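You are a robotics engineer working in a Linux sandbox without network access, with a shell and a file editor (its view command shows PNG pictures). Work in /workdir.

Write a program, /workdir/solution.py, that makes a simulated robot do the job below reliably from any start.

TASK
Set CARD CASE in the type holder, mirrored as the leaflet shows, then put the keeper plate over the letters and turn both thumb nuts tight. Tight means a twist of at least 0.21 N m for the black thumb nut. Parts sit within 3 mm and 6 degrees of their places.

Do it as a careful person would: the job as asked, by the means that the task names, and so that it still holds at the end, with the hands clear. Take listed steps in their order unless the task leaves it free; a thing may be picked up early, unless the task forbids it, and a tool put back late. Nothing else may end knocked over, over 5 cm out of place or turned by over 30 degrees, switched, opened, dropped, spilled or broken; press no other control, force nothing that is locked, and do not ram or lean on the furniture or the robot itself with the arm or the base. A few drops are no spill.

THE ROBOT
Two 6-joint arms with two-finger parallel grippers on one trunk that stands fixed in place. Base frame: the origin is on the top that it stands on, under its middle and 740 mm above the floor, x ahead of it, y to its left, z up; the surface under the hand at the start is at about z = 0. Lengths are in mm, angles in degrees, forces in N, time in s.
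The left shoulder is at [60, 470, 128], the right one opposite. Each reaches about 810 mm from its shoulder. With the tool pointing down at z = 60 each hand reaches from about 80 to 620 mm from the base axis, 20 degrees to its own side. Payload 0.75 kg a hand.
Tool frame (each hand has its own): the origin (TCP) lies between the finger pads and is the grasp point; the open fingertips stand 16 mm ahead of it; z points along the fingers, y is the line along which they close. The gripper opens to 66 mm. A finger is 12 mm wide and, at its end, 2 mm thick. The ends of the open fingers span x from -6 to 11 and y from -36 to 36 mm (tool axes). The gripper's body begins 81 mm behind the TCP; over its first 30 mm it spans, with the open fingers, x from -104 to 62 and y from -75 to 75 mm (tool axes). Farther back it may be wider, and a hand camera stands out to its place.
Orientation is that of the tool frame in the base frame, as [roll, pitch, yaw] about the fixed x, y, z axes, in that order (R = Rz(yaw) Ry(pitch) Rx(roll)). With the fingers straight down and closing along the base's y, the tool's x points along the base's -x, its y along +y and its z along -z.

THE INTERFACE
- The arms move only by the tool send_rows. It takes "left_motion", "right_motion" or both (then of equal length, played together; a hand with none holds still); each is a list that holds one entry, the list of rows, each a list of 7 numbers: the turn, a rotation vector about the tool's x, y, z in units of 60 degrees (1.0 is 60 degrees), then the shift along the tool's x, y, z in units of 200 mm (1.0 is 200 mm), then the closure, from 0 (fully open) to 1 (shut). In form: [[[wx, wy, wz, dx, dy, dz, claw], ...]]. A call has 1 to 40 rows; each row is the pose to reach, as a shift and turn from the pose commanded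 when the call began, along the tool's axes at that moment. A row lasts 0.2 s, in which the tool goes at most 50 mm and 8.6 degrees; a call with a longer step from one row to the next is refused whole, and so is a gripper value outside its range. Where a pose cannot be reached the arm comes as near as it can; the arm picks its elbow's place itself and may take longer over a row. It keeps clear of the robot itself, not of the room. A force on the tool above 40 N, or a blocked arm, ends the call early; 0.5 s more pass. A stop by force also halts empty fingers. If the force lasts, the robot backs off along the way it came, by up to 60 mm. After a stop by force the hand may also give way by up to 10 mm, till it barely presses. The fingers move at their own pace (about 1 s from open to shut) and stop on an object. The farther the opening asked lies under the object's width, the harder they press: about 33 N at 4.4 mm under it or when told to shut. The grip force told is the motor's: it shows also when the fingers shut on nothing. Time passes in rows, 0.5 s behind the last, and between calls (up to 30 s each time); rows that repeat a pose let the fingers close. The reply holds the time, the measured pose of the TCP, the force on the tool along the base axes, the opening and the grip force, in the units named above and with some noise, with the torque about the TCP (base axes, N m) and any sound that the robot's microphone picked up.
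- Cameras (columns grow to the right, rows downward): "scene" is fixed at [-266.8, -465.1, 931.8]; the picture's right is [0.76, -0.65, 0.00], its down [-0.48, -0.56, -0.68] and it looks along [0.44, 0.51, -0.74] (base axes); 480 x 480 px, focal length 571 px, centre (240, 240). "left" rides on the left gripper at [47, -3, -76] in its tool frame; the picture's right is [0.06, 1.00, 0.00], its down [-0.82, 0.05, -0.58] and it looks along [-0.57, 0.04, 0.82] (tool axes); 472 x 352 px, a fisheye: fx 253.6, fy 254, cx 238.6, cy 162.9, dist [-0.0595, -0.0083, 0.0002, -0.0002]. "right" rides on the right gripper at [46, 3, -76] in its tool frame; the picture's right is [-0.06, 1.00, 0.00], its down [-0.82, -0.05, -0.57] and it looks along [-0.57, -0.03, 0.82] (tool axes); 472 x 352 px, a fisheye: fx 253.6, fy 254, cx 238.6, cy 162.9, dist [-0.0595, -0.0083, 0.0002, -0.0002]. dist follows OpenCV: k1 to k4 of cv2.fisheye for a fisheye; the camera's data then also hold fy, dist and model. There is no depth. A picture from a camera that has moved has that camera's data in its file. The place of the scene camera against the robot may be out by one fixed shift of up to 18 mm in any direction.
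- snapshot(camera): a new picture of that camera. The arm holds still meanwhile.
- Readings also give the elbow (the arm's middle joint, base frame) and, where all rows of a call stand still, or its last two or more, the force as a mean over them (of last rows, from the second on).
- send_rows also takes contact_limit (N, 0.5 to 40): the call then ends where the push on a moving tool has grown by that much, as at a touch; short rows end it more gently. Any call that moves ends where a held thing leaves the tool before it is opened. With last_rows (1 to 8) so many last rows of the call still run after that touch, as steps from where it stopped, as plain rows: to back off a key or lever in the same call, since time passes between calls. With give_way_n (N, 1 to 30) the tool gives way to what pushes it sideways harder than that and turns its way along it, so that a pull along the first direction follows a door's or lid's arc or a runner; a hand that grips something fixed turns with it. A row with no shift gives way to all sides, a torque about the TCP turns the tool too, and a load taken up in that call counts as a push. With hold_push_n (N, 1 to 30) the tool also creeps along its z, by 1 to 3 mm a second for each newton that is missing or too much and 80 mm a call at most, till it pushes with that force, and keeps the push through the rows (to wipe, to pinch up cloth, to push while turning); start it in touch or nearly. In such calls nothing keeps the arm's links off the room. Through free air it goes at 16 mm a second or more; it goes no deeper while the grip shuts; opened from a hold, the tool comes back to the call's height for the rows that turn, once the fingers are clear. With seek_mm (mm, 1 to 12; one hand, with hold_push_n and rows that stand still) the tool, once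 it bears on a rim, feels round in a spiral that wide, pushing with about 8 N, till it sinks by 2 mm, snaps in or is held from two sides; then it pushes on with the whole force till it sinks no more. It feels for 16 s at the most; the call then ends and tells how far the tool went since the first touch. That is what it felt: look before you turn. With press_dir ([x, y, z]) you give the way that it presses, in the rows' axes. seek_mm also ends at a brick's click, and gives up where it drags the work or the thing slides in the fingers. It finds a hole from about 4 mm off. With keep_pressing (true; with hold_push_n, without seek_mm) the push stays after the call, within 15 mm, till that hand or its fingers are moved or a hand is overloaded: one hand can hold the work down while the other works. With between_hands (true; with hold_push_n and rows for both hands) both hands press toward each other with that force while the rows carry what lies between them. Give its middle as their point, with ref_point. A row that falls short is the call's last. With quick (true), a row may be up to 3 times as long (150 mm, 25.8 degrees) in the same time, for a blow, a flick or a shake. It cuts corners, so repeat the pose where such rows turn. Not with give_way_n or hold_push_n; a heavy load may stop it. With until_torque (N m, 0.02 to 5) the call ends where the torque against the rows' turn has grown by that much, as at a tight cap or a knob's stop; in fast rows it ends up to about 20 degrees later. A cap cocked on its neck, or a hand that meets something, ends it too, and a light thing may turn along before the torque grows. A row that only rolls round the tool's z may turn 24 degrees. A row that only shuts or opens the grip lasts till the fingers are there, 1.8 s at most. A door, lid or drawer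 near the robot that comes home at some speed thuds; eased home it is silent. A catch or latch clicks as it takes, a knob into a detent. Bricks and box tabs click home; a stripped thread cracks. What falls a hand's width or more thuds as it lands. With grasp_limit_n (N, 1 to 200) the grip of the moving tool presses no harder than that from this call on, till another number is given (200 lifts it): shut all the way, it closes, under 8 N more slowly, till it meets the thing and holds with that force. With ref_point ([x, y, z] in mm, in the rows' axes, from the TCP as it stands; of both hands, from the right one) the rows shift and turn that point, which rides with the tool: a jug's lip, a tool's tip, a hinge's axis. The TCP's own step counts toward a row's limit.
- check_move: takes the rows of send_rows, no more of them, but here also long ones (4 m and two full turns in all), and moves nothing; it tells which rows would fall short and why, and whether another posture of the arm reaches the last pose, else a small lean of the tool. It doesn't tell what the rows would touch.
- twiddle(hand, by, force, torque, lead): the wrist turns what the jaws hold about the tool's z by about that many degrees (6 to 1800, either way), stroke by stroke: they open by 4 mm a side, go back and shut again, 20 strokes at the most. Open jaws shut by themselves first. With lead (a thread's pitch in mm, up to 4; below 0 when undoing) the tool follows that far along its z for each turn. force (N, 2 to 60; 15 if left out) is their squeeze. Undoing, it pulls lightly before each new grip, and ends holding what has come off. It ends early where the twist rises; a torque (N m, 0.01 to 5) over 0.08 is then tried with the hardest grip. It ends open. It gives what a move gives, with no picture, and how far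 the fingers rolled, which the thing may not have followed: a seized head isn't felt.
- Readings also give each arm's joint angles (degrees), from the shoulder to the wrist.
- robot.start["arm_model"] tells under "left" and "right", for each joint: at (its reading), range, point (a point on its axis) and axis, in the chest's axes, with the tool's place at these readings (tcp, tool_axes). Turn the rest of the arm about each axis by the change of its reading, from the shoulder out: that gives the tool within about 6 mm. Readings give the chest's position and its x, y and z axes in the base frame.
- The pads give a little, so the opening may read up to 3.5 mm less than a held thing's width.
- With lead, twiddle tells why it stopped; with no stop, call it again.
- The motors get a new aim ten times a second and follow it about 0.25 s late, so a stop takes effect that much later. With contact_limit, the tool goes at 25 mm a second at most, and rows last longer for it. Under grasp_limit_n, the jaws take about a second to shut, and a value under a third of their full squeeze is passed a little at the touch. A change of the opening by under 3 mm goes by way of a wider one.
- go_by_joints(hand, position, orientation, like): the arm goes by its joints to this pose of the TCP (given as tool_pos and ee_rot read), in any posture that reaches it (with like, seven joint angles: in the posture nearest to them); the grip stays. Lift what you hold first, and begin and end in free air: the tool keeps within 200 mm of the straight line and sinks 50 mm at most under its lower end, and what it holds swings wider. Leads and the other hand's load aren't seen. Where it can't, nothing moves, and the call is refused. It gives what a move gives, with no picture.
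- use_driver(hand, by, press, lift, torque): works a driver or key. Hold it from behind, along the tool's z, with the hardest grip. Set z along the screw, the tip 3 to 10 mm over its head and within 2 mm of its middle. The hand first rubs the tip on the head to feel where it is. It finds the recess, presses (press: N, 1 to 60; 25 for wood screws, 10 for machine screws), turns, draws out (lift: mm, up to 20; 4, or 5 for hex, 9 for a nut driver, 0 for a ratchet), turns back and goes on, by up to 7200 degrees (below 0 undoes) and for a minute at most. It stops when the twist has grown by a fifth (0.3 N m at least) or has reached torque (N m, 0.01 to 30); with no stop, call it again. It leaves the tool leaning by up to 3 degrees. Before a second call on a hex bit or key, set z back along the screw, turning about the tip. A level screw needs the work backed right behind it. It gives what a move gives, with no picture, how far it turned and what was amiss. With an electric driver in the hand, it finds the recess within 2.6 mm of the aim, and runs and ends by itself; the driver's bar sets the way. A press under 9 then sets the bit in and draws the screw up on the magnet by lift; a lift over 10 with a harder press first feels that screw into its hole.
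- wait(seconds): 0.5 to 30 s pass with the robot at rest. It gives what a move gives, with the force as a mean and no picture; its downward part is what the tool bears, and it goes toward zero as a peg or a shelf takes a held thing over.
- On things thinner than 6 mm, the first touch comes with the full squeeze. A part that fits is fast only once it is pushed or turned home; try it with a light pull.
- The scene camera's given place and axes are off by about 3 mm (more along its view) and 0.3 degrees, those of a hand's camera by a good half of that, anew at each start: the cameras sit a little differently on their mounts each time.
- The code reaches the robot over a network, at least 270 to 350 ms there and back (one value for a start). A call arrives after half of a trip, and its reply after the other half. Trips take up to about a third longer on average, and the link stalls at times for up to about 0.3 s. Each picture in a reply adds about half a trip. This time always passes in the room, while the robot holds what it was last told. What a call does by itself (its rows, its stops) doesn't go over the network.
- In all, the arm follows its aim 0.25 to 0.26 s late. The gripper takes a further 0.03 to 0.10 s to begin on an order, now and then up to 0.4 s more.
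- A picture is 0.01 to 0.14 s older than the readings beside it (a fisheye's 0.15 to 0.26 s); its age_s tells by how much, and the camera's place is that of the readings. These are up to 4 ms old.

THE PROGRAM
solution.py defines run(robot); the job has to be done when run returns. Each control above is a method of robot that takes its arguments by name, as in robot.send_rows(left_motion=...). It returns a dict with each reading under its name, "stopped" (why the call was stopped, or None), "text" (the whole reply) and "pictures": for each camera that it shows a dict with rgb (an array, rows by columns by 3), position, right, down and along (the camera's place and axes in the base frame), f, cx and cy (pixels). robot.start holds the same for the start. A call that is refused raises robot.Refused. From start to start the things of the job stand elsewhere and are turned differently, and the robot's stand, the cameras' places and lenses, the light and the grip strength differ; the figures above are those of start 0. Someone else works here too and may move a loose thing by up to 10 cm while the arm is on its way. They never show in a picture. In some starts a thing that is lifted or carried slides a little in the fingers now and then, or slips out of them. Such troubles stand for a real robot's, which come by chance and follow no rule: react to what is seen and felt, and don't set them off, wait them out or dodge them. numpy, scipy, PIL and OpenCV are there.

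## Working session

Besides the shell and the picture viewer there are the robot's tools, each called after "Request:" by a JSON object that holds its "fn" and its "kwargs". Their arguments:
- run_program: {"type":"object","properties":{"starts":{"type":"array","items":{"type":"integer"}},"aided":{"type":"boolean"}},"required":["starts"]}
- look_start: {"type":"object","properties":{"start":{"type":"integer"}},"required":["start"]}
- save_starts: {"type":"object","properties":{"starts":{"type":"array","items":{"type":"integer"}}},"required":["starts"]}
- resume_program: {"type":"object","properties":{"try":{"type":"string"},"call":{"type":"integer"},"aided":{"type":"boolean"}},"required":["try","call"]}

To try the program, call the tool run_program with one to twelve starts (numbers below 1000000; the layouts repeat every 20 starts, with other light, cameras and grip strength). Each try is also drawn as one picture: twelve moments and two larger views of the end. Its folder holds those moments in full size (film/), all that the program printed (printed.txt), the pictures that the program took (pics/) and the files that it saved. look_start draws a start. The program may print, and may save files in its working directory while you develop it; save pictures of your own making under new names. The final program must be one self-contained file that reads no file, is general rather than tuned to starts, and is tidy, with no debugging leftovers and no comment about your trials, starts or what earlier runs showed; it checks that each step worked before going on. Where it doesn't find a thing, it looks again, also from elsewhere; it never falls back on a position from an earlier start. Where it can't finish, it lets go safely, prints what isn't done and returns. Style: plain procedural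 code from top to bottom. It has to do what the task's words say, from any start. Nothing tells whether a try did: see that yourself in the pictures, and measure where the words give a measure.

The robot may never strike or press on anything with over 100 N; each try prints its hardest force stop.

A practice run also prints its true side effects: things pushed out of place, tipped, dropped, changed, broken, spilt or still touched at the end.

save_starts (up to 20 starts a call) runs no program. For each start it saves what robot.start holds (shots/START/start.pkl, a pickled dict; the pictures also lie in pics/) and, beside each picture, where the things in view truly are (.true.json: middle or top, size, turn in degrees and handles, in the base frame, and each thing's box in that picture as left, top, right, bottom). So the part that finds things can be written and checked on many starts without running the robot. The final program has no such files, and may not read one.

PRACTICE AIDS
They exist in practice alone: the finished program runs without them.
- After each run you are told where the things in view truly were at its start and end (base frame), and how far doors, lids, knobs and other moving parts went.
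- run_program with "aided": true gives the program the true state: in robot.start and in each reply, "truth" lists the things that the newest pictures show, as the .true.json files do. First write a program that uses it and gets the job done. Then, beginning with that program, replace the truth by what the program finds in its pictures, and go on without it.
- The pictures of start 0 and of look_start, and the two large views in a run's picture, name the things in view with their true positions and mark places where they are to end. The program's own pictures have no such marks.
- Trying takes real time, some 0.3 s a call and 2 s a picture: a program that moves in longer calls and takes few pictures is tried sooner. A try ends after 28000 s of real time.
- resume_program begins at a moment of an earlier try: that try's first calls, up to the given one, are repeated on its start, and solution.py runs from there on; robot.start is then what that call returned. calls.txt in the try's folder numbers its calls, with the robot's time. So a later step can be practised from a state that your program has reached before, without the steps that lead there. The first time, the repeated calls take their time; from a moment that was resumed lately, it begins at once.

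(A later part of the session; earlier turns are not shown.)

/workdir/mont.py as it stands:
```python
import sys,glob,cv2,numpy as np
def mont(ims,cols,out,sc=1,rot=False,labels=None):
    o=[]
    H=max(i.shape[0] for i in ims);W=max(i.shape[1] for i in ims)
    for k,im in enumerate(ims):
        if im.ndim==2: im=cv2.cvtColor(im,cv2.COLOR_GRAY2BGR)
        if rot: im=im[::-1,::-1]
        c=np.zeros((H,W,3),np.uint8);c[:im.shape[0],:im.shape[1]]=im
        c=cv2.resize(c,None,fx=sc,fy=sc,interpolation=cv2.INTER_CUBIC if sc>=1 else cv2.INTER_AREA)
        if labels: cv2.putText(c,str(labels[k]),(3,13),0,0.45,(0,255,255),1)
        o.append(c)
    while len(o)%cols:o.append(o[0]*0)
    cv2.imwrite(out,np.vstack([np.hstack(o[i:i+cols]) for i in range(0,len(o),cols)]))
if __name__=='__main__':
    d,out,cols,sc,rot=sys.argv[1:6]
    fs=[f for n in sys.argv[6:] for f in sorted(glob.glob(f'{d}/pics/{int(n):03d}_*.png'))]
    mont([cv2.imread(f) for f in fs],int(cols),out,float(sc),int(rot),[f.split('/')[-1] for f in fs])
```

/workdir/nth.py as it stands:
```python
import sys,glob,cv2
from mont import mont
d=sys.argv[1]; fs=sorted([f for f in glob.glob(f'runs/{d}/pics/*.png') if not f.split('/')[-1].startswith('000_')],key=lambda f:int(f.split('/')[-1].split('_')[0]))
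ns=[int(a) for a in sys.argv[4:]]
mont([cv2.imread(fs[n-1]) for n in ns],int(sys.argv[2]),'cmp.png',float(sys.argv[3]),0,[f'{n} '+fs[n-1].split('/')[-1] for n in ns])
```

View /workdir/cmp_491077.png

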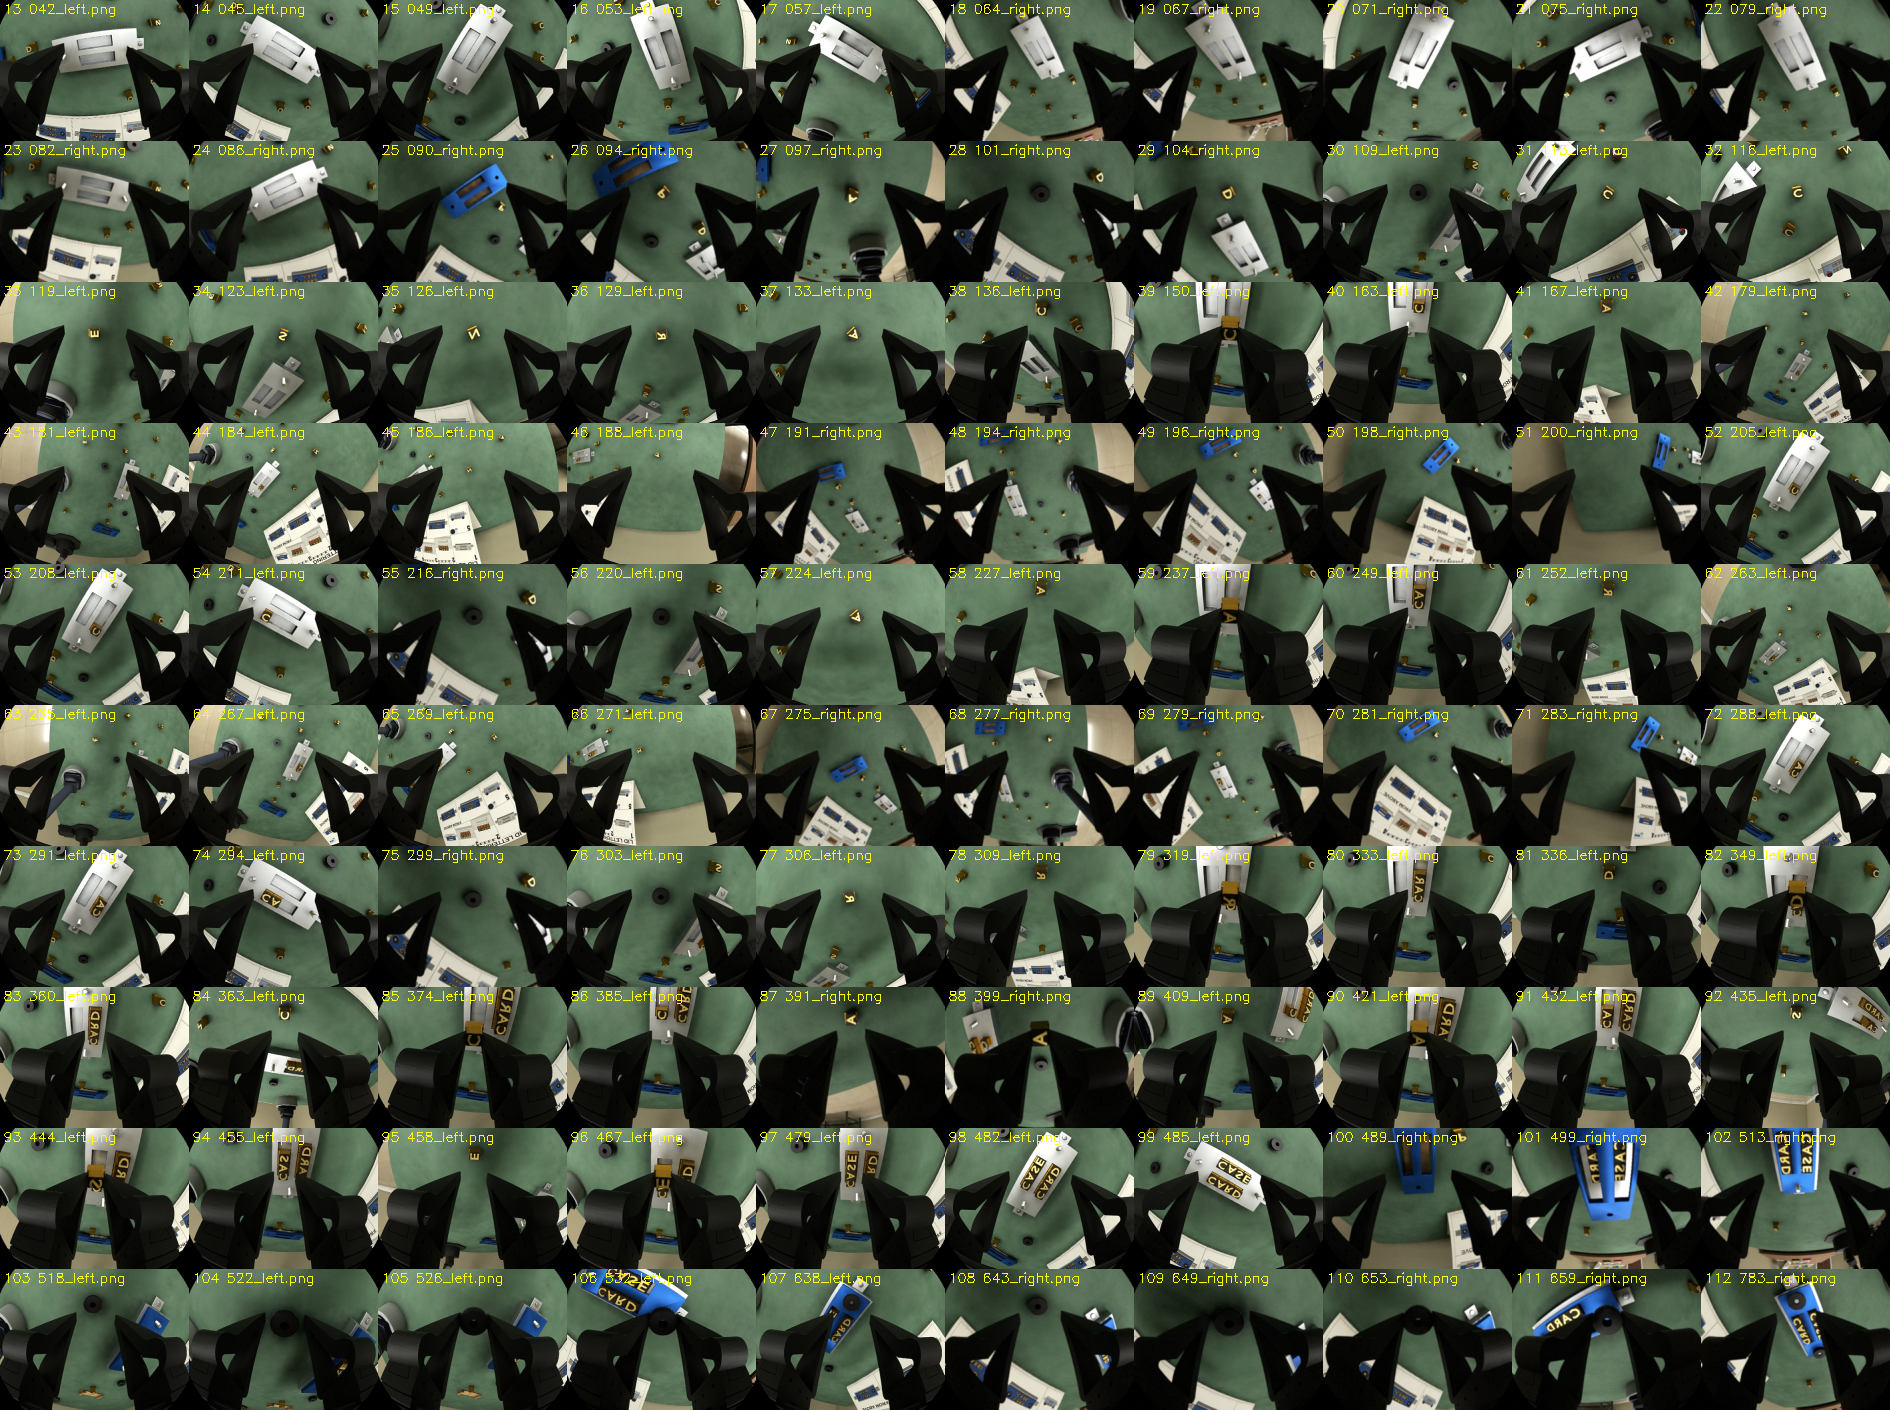

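View /workdir/cmp_511219.png

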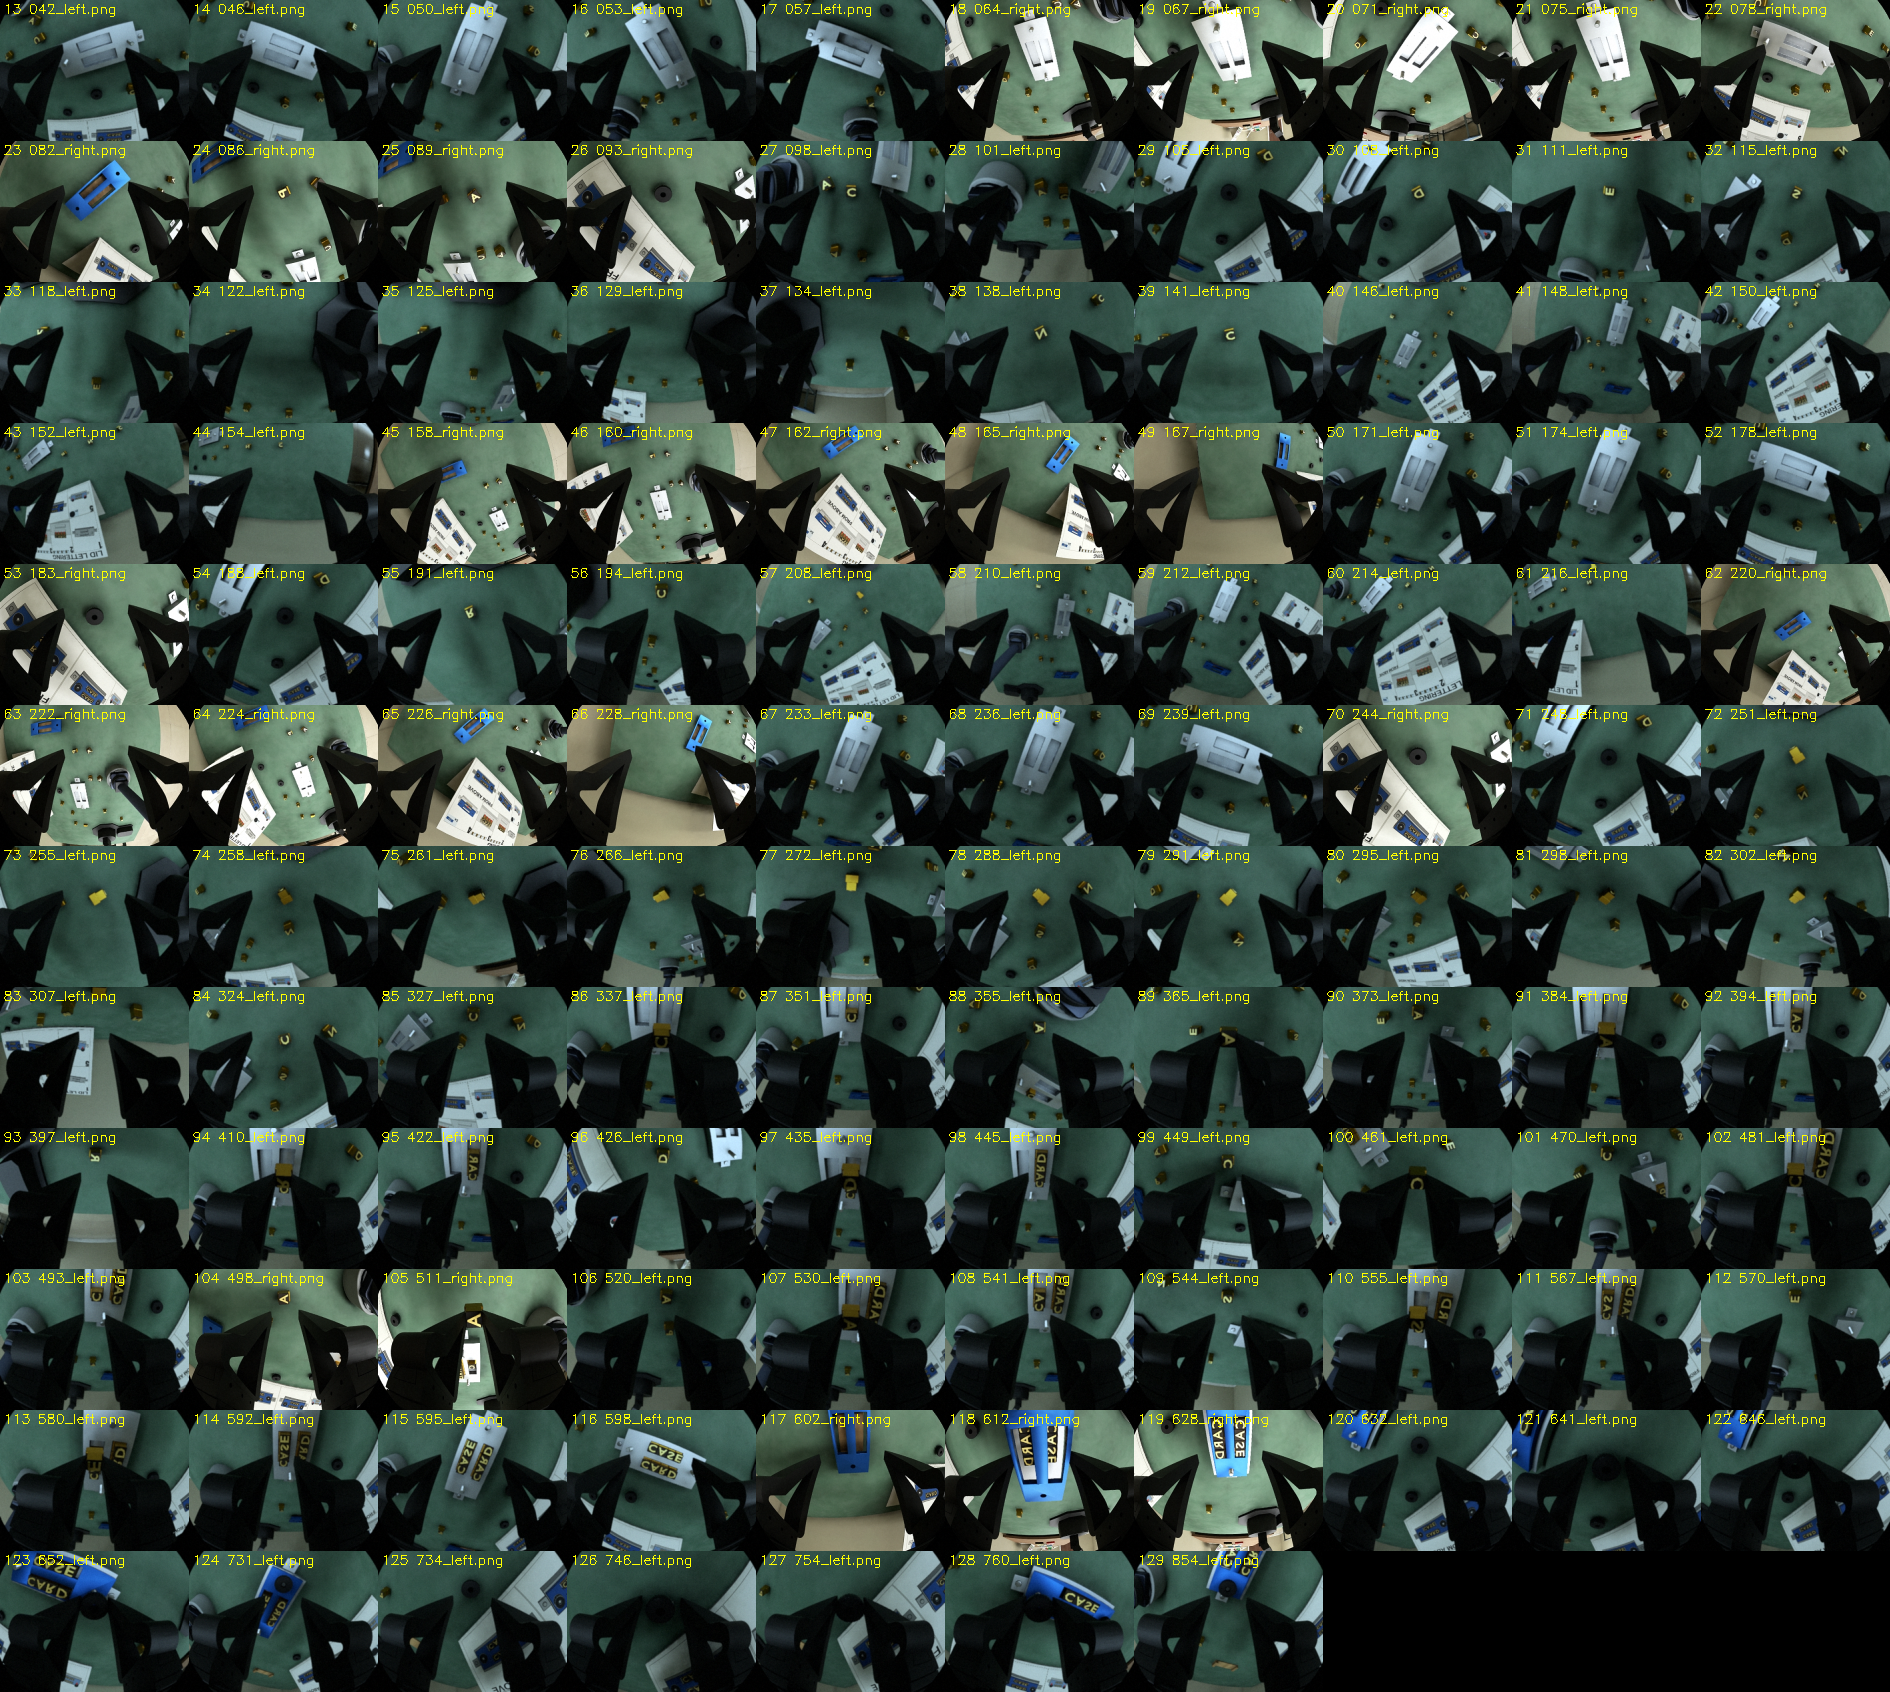

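```bash
cd /workdir && python3 nth.py 036_start430450 10 0.4 $(seq 23 117) && cp cmp.png cmp_430450.png; python3 nth.py 036_start440565 10 0.4 $(seq 23 107) && cp cmp.png cmp_440565.png; python3 nth.py 036_start480956 10 0.4 $(seq 23 95) && cp cmp.png cmp_480956.png; for d in runs/036_*; do cmp $d/solution.py solution.py || echo differs $d; done; python3 -m py_compile solution.py && echo ok; grep -n -E "open\(|np\.load|pickle|imread|imwrite|truth" solution.py
```

```text
ok
```

View /workdir/cmp_430450.png

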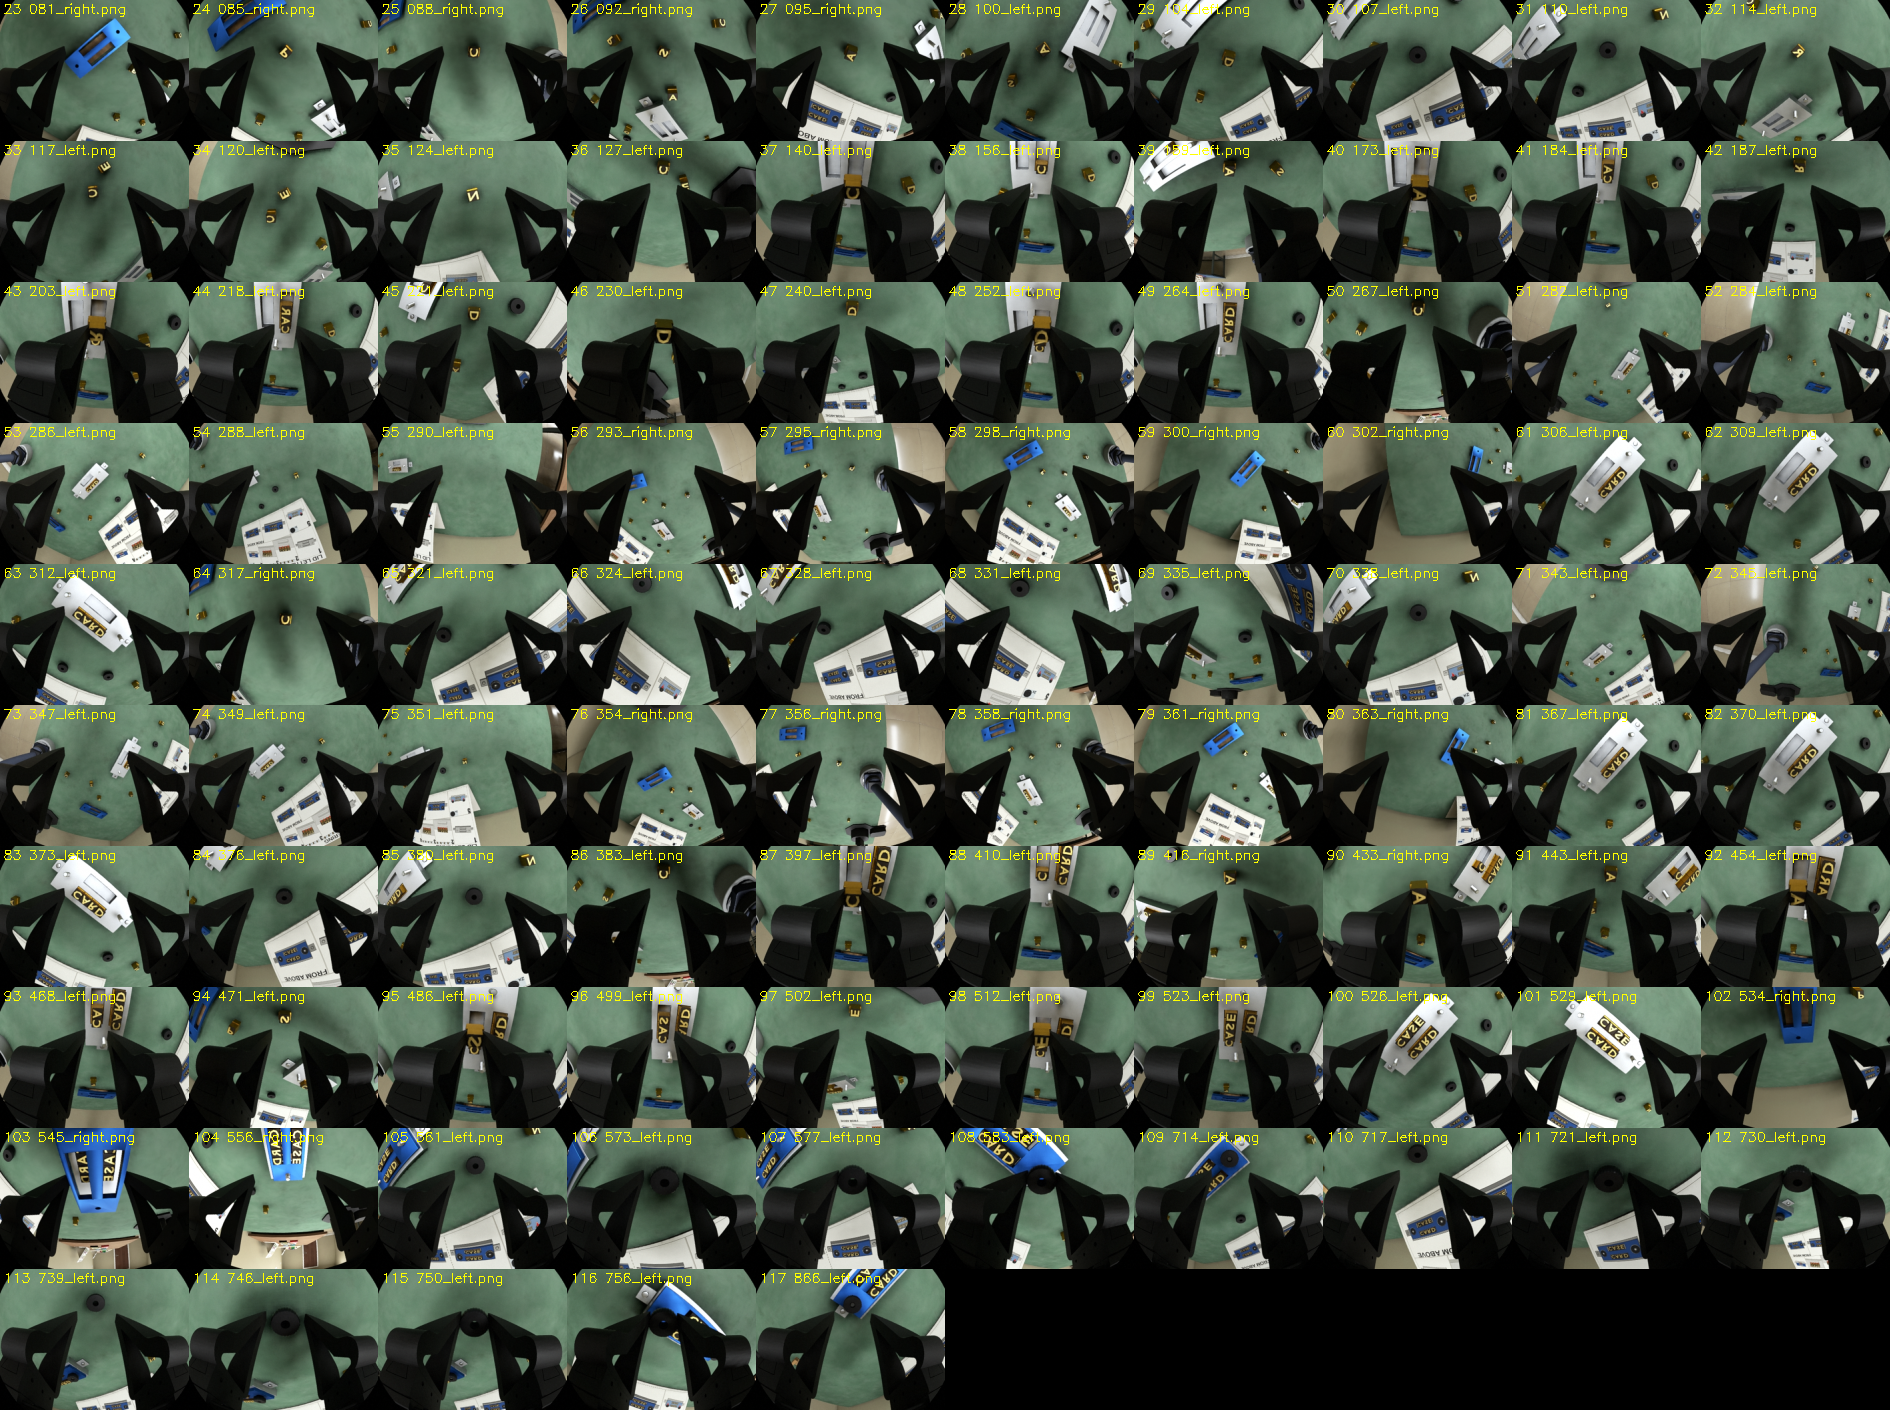

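View /workdir/cmp_440565.png

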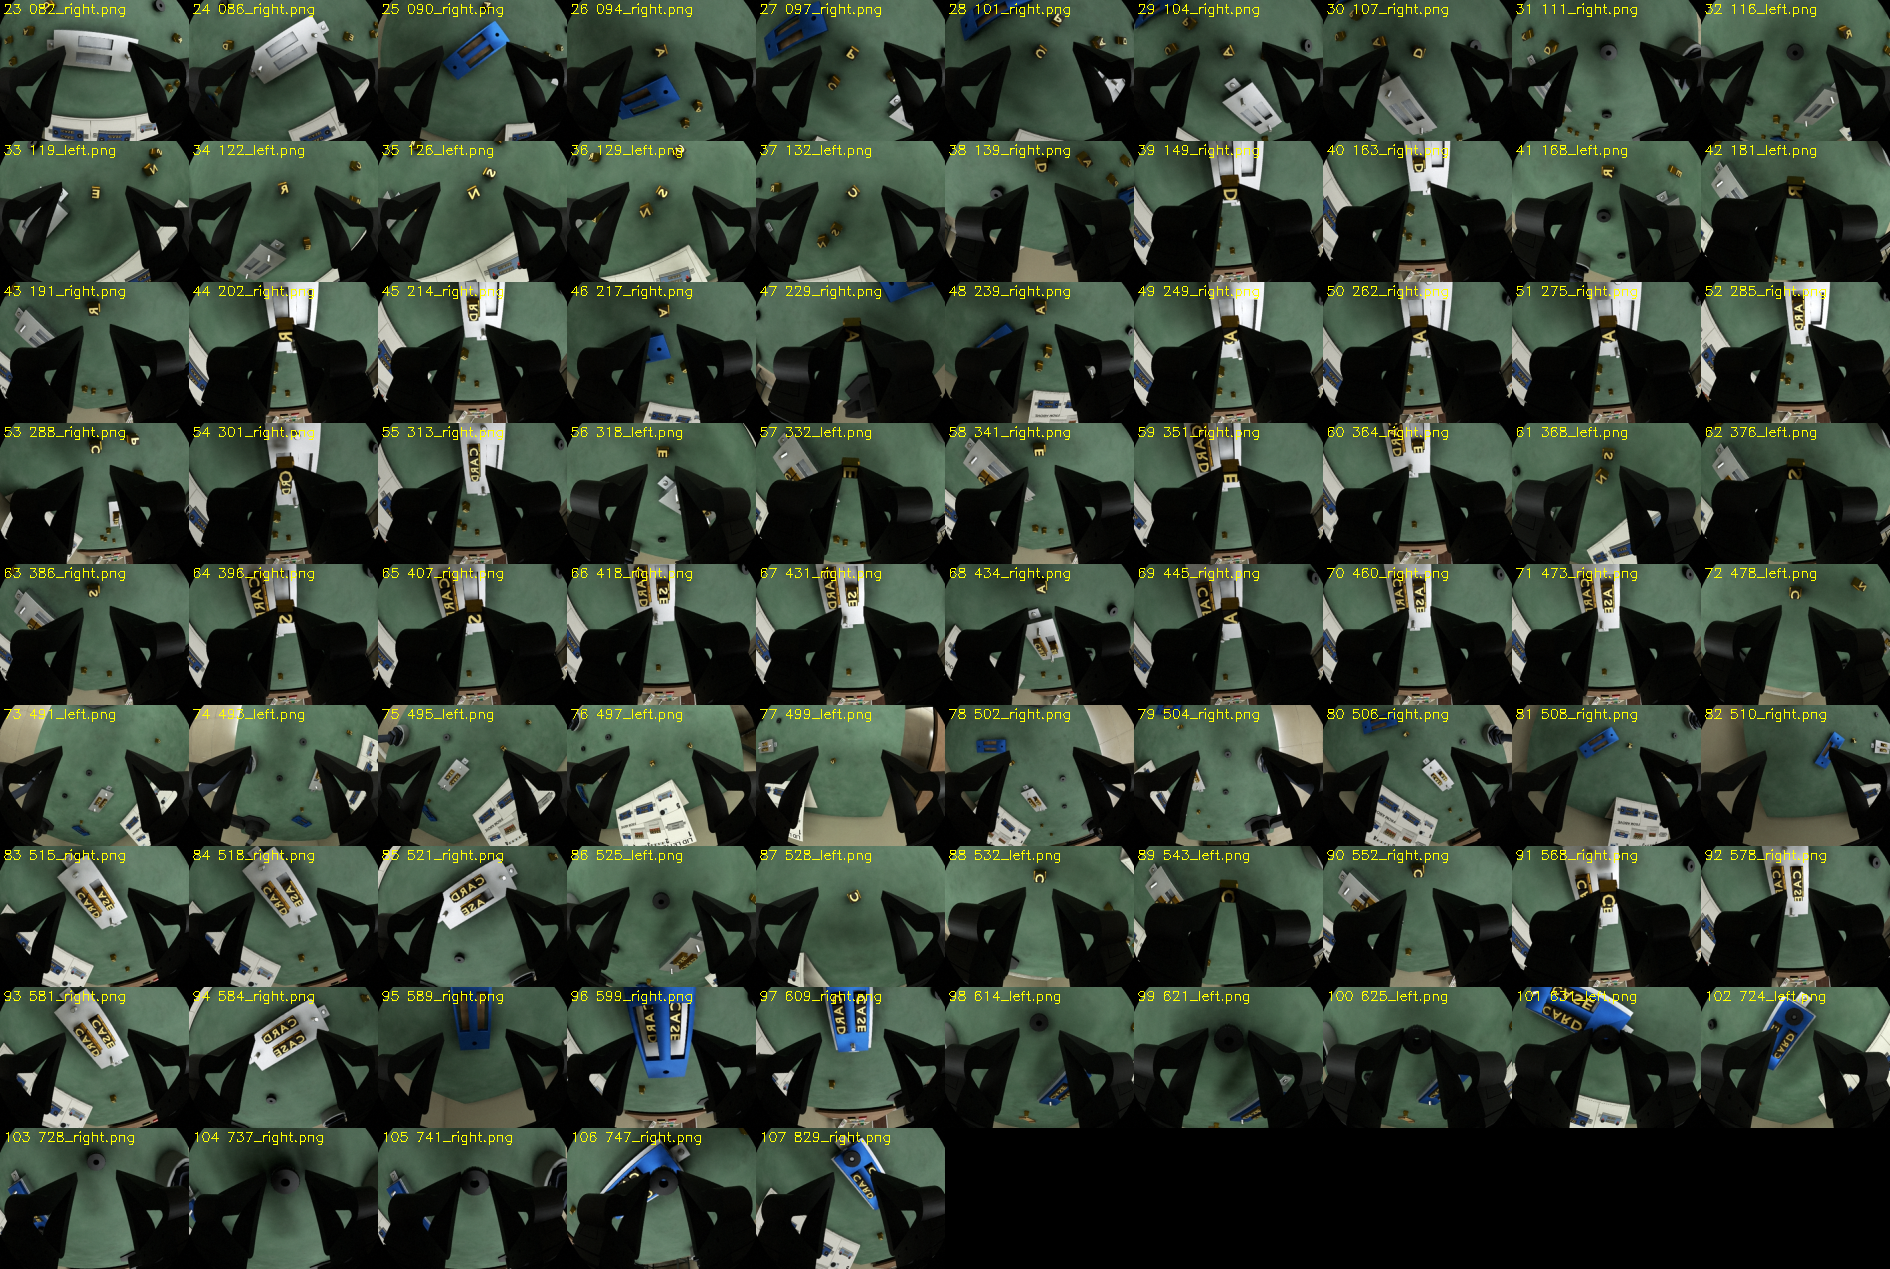

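View /workdir/cmp_480956.png

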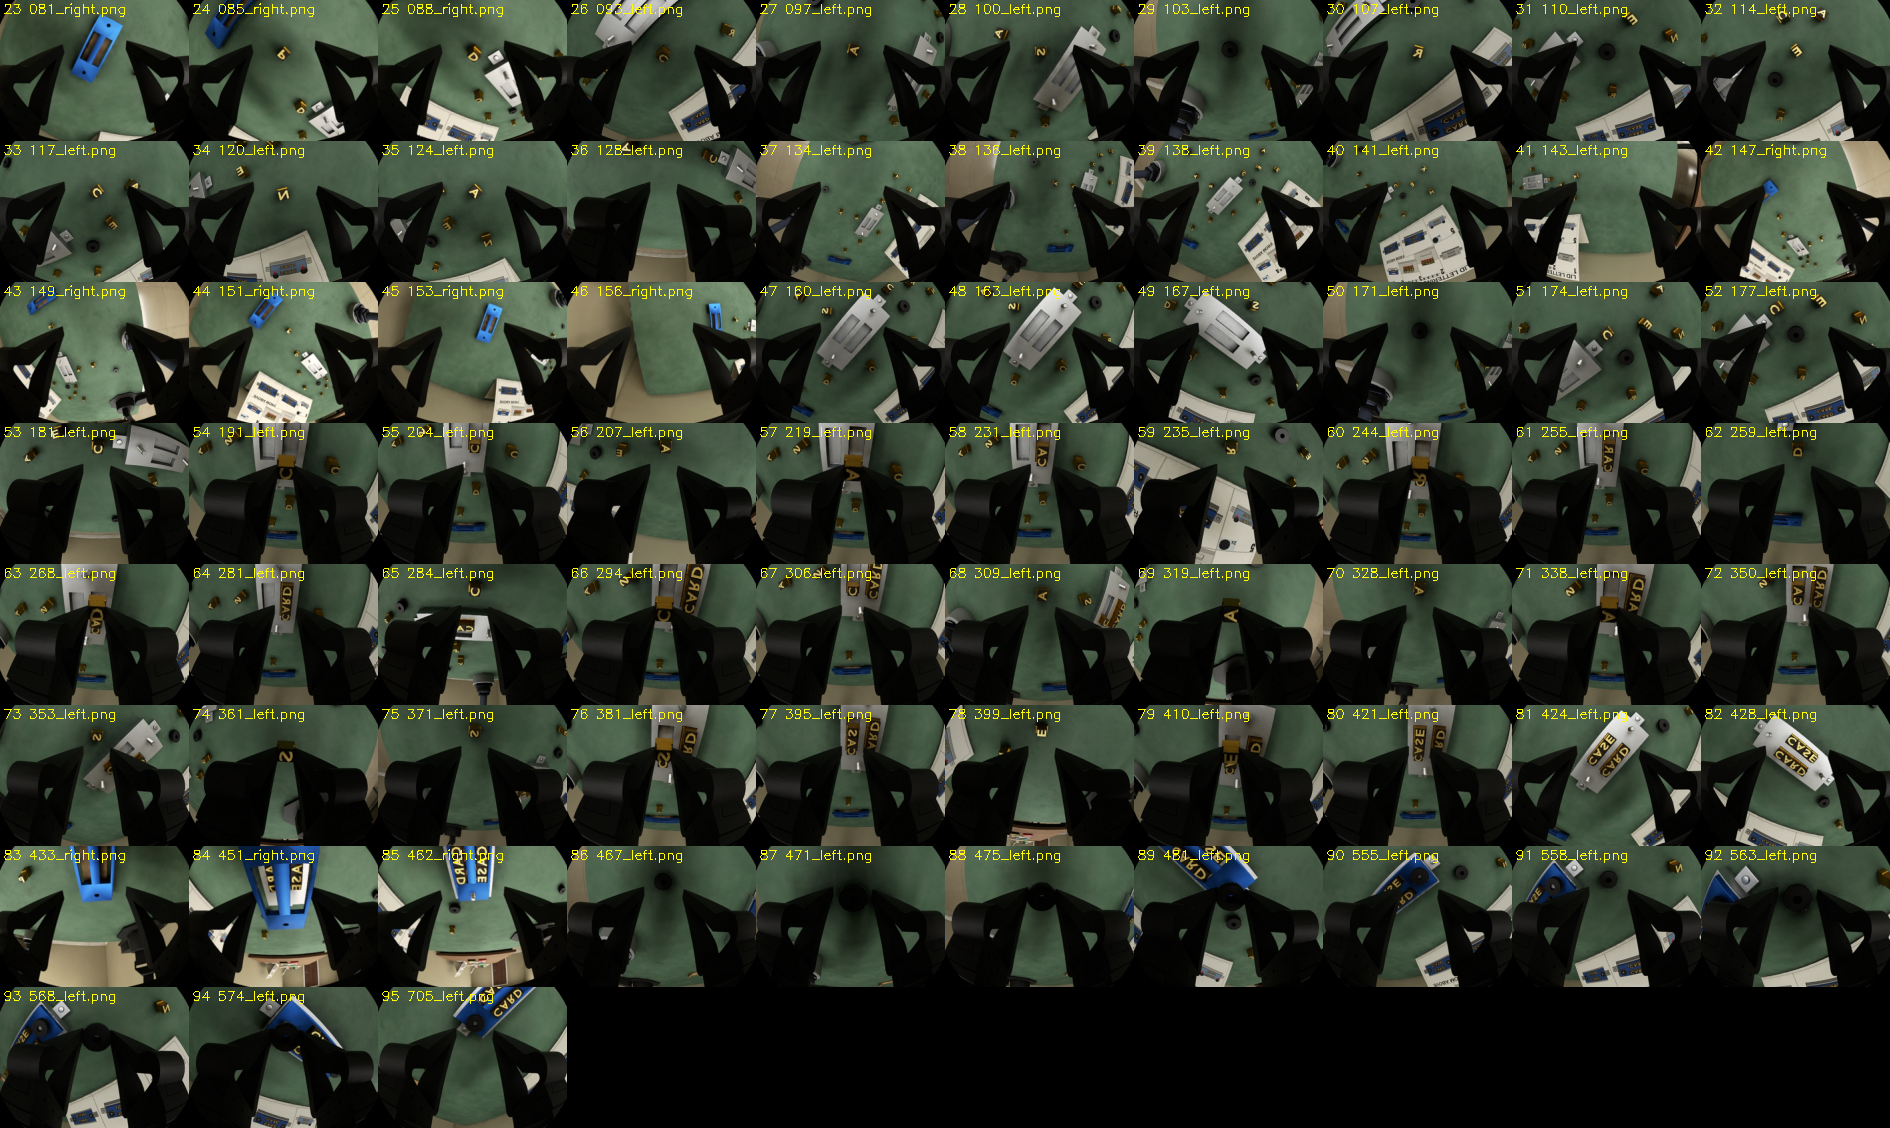

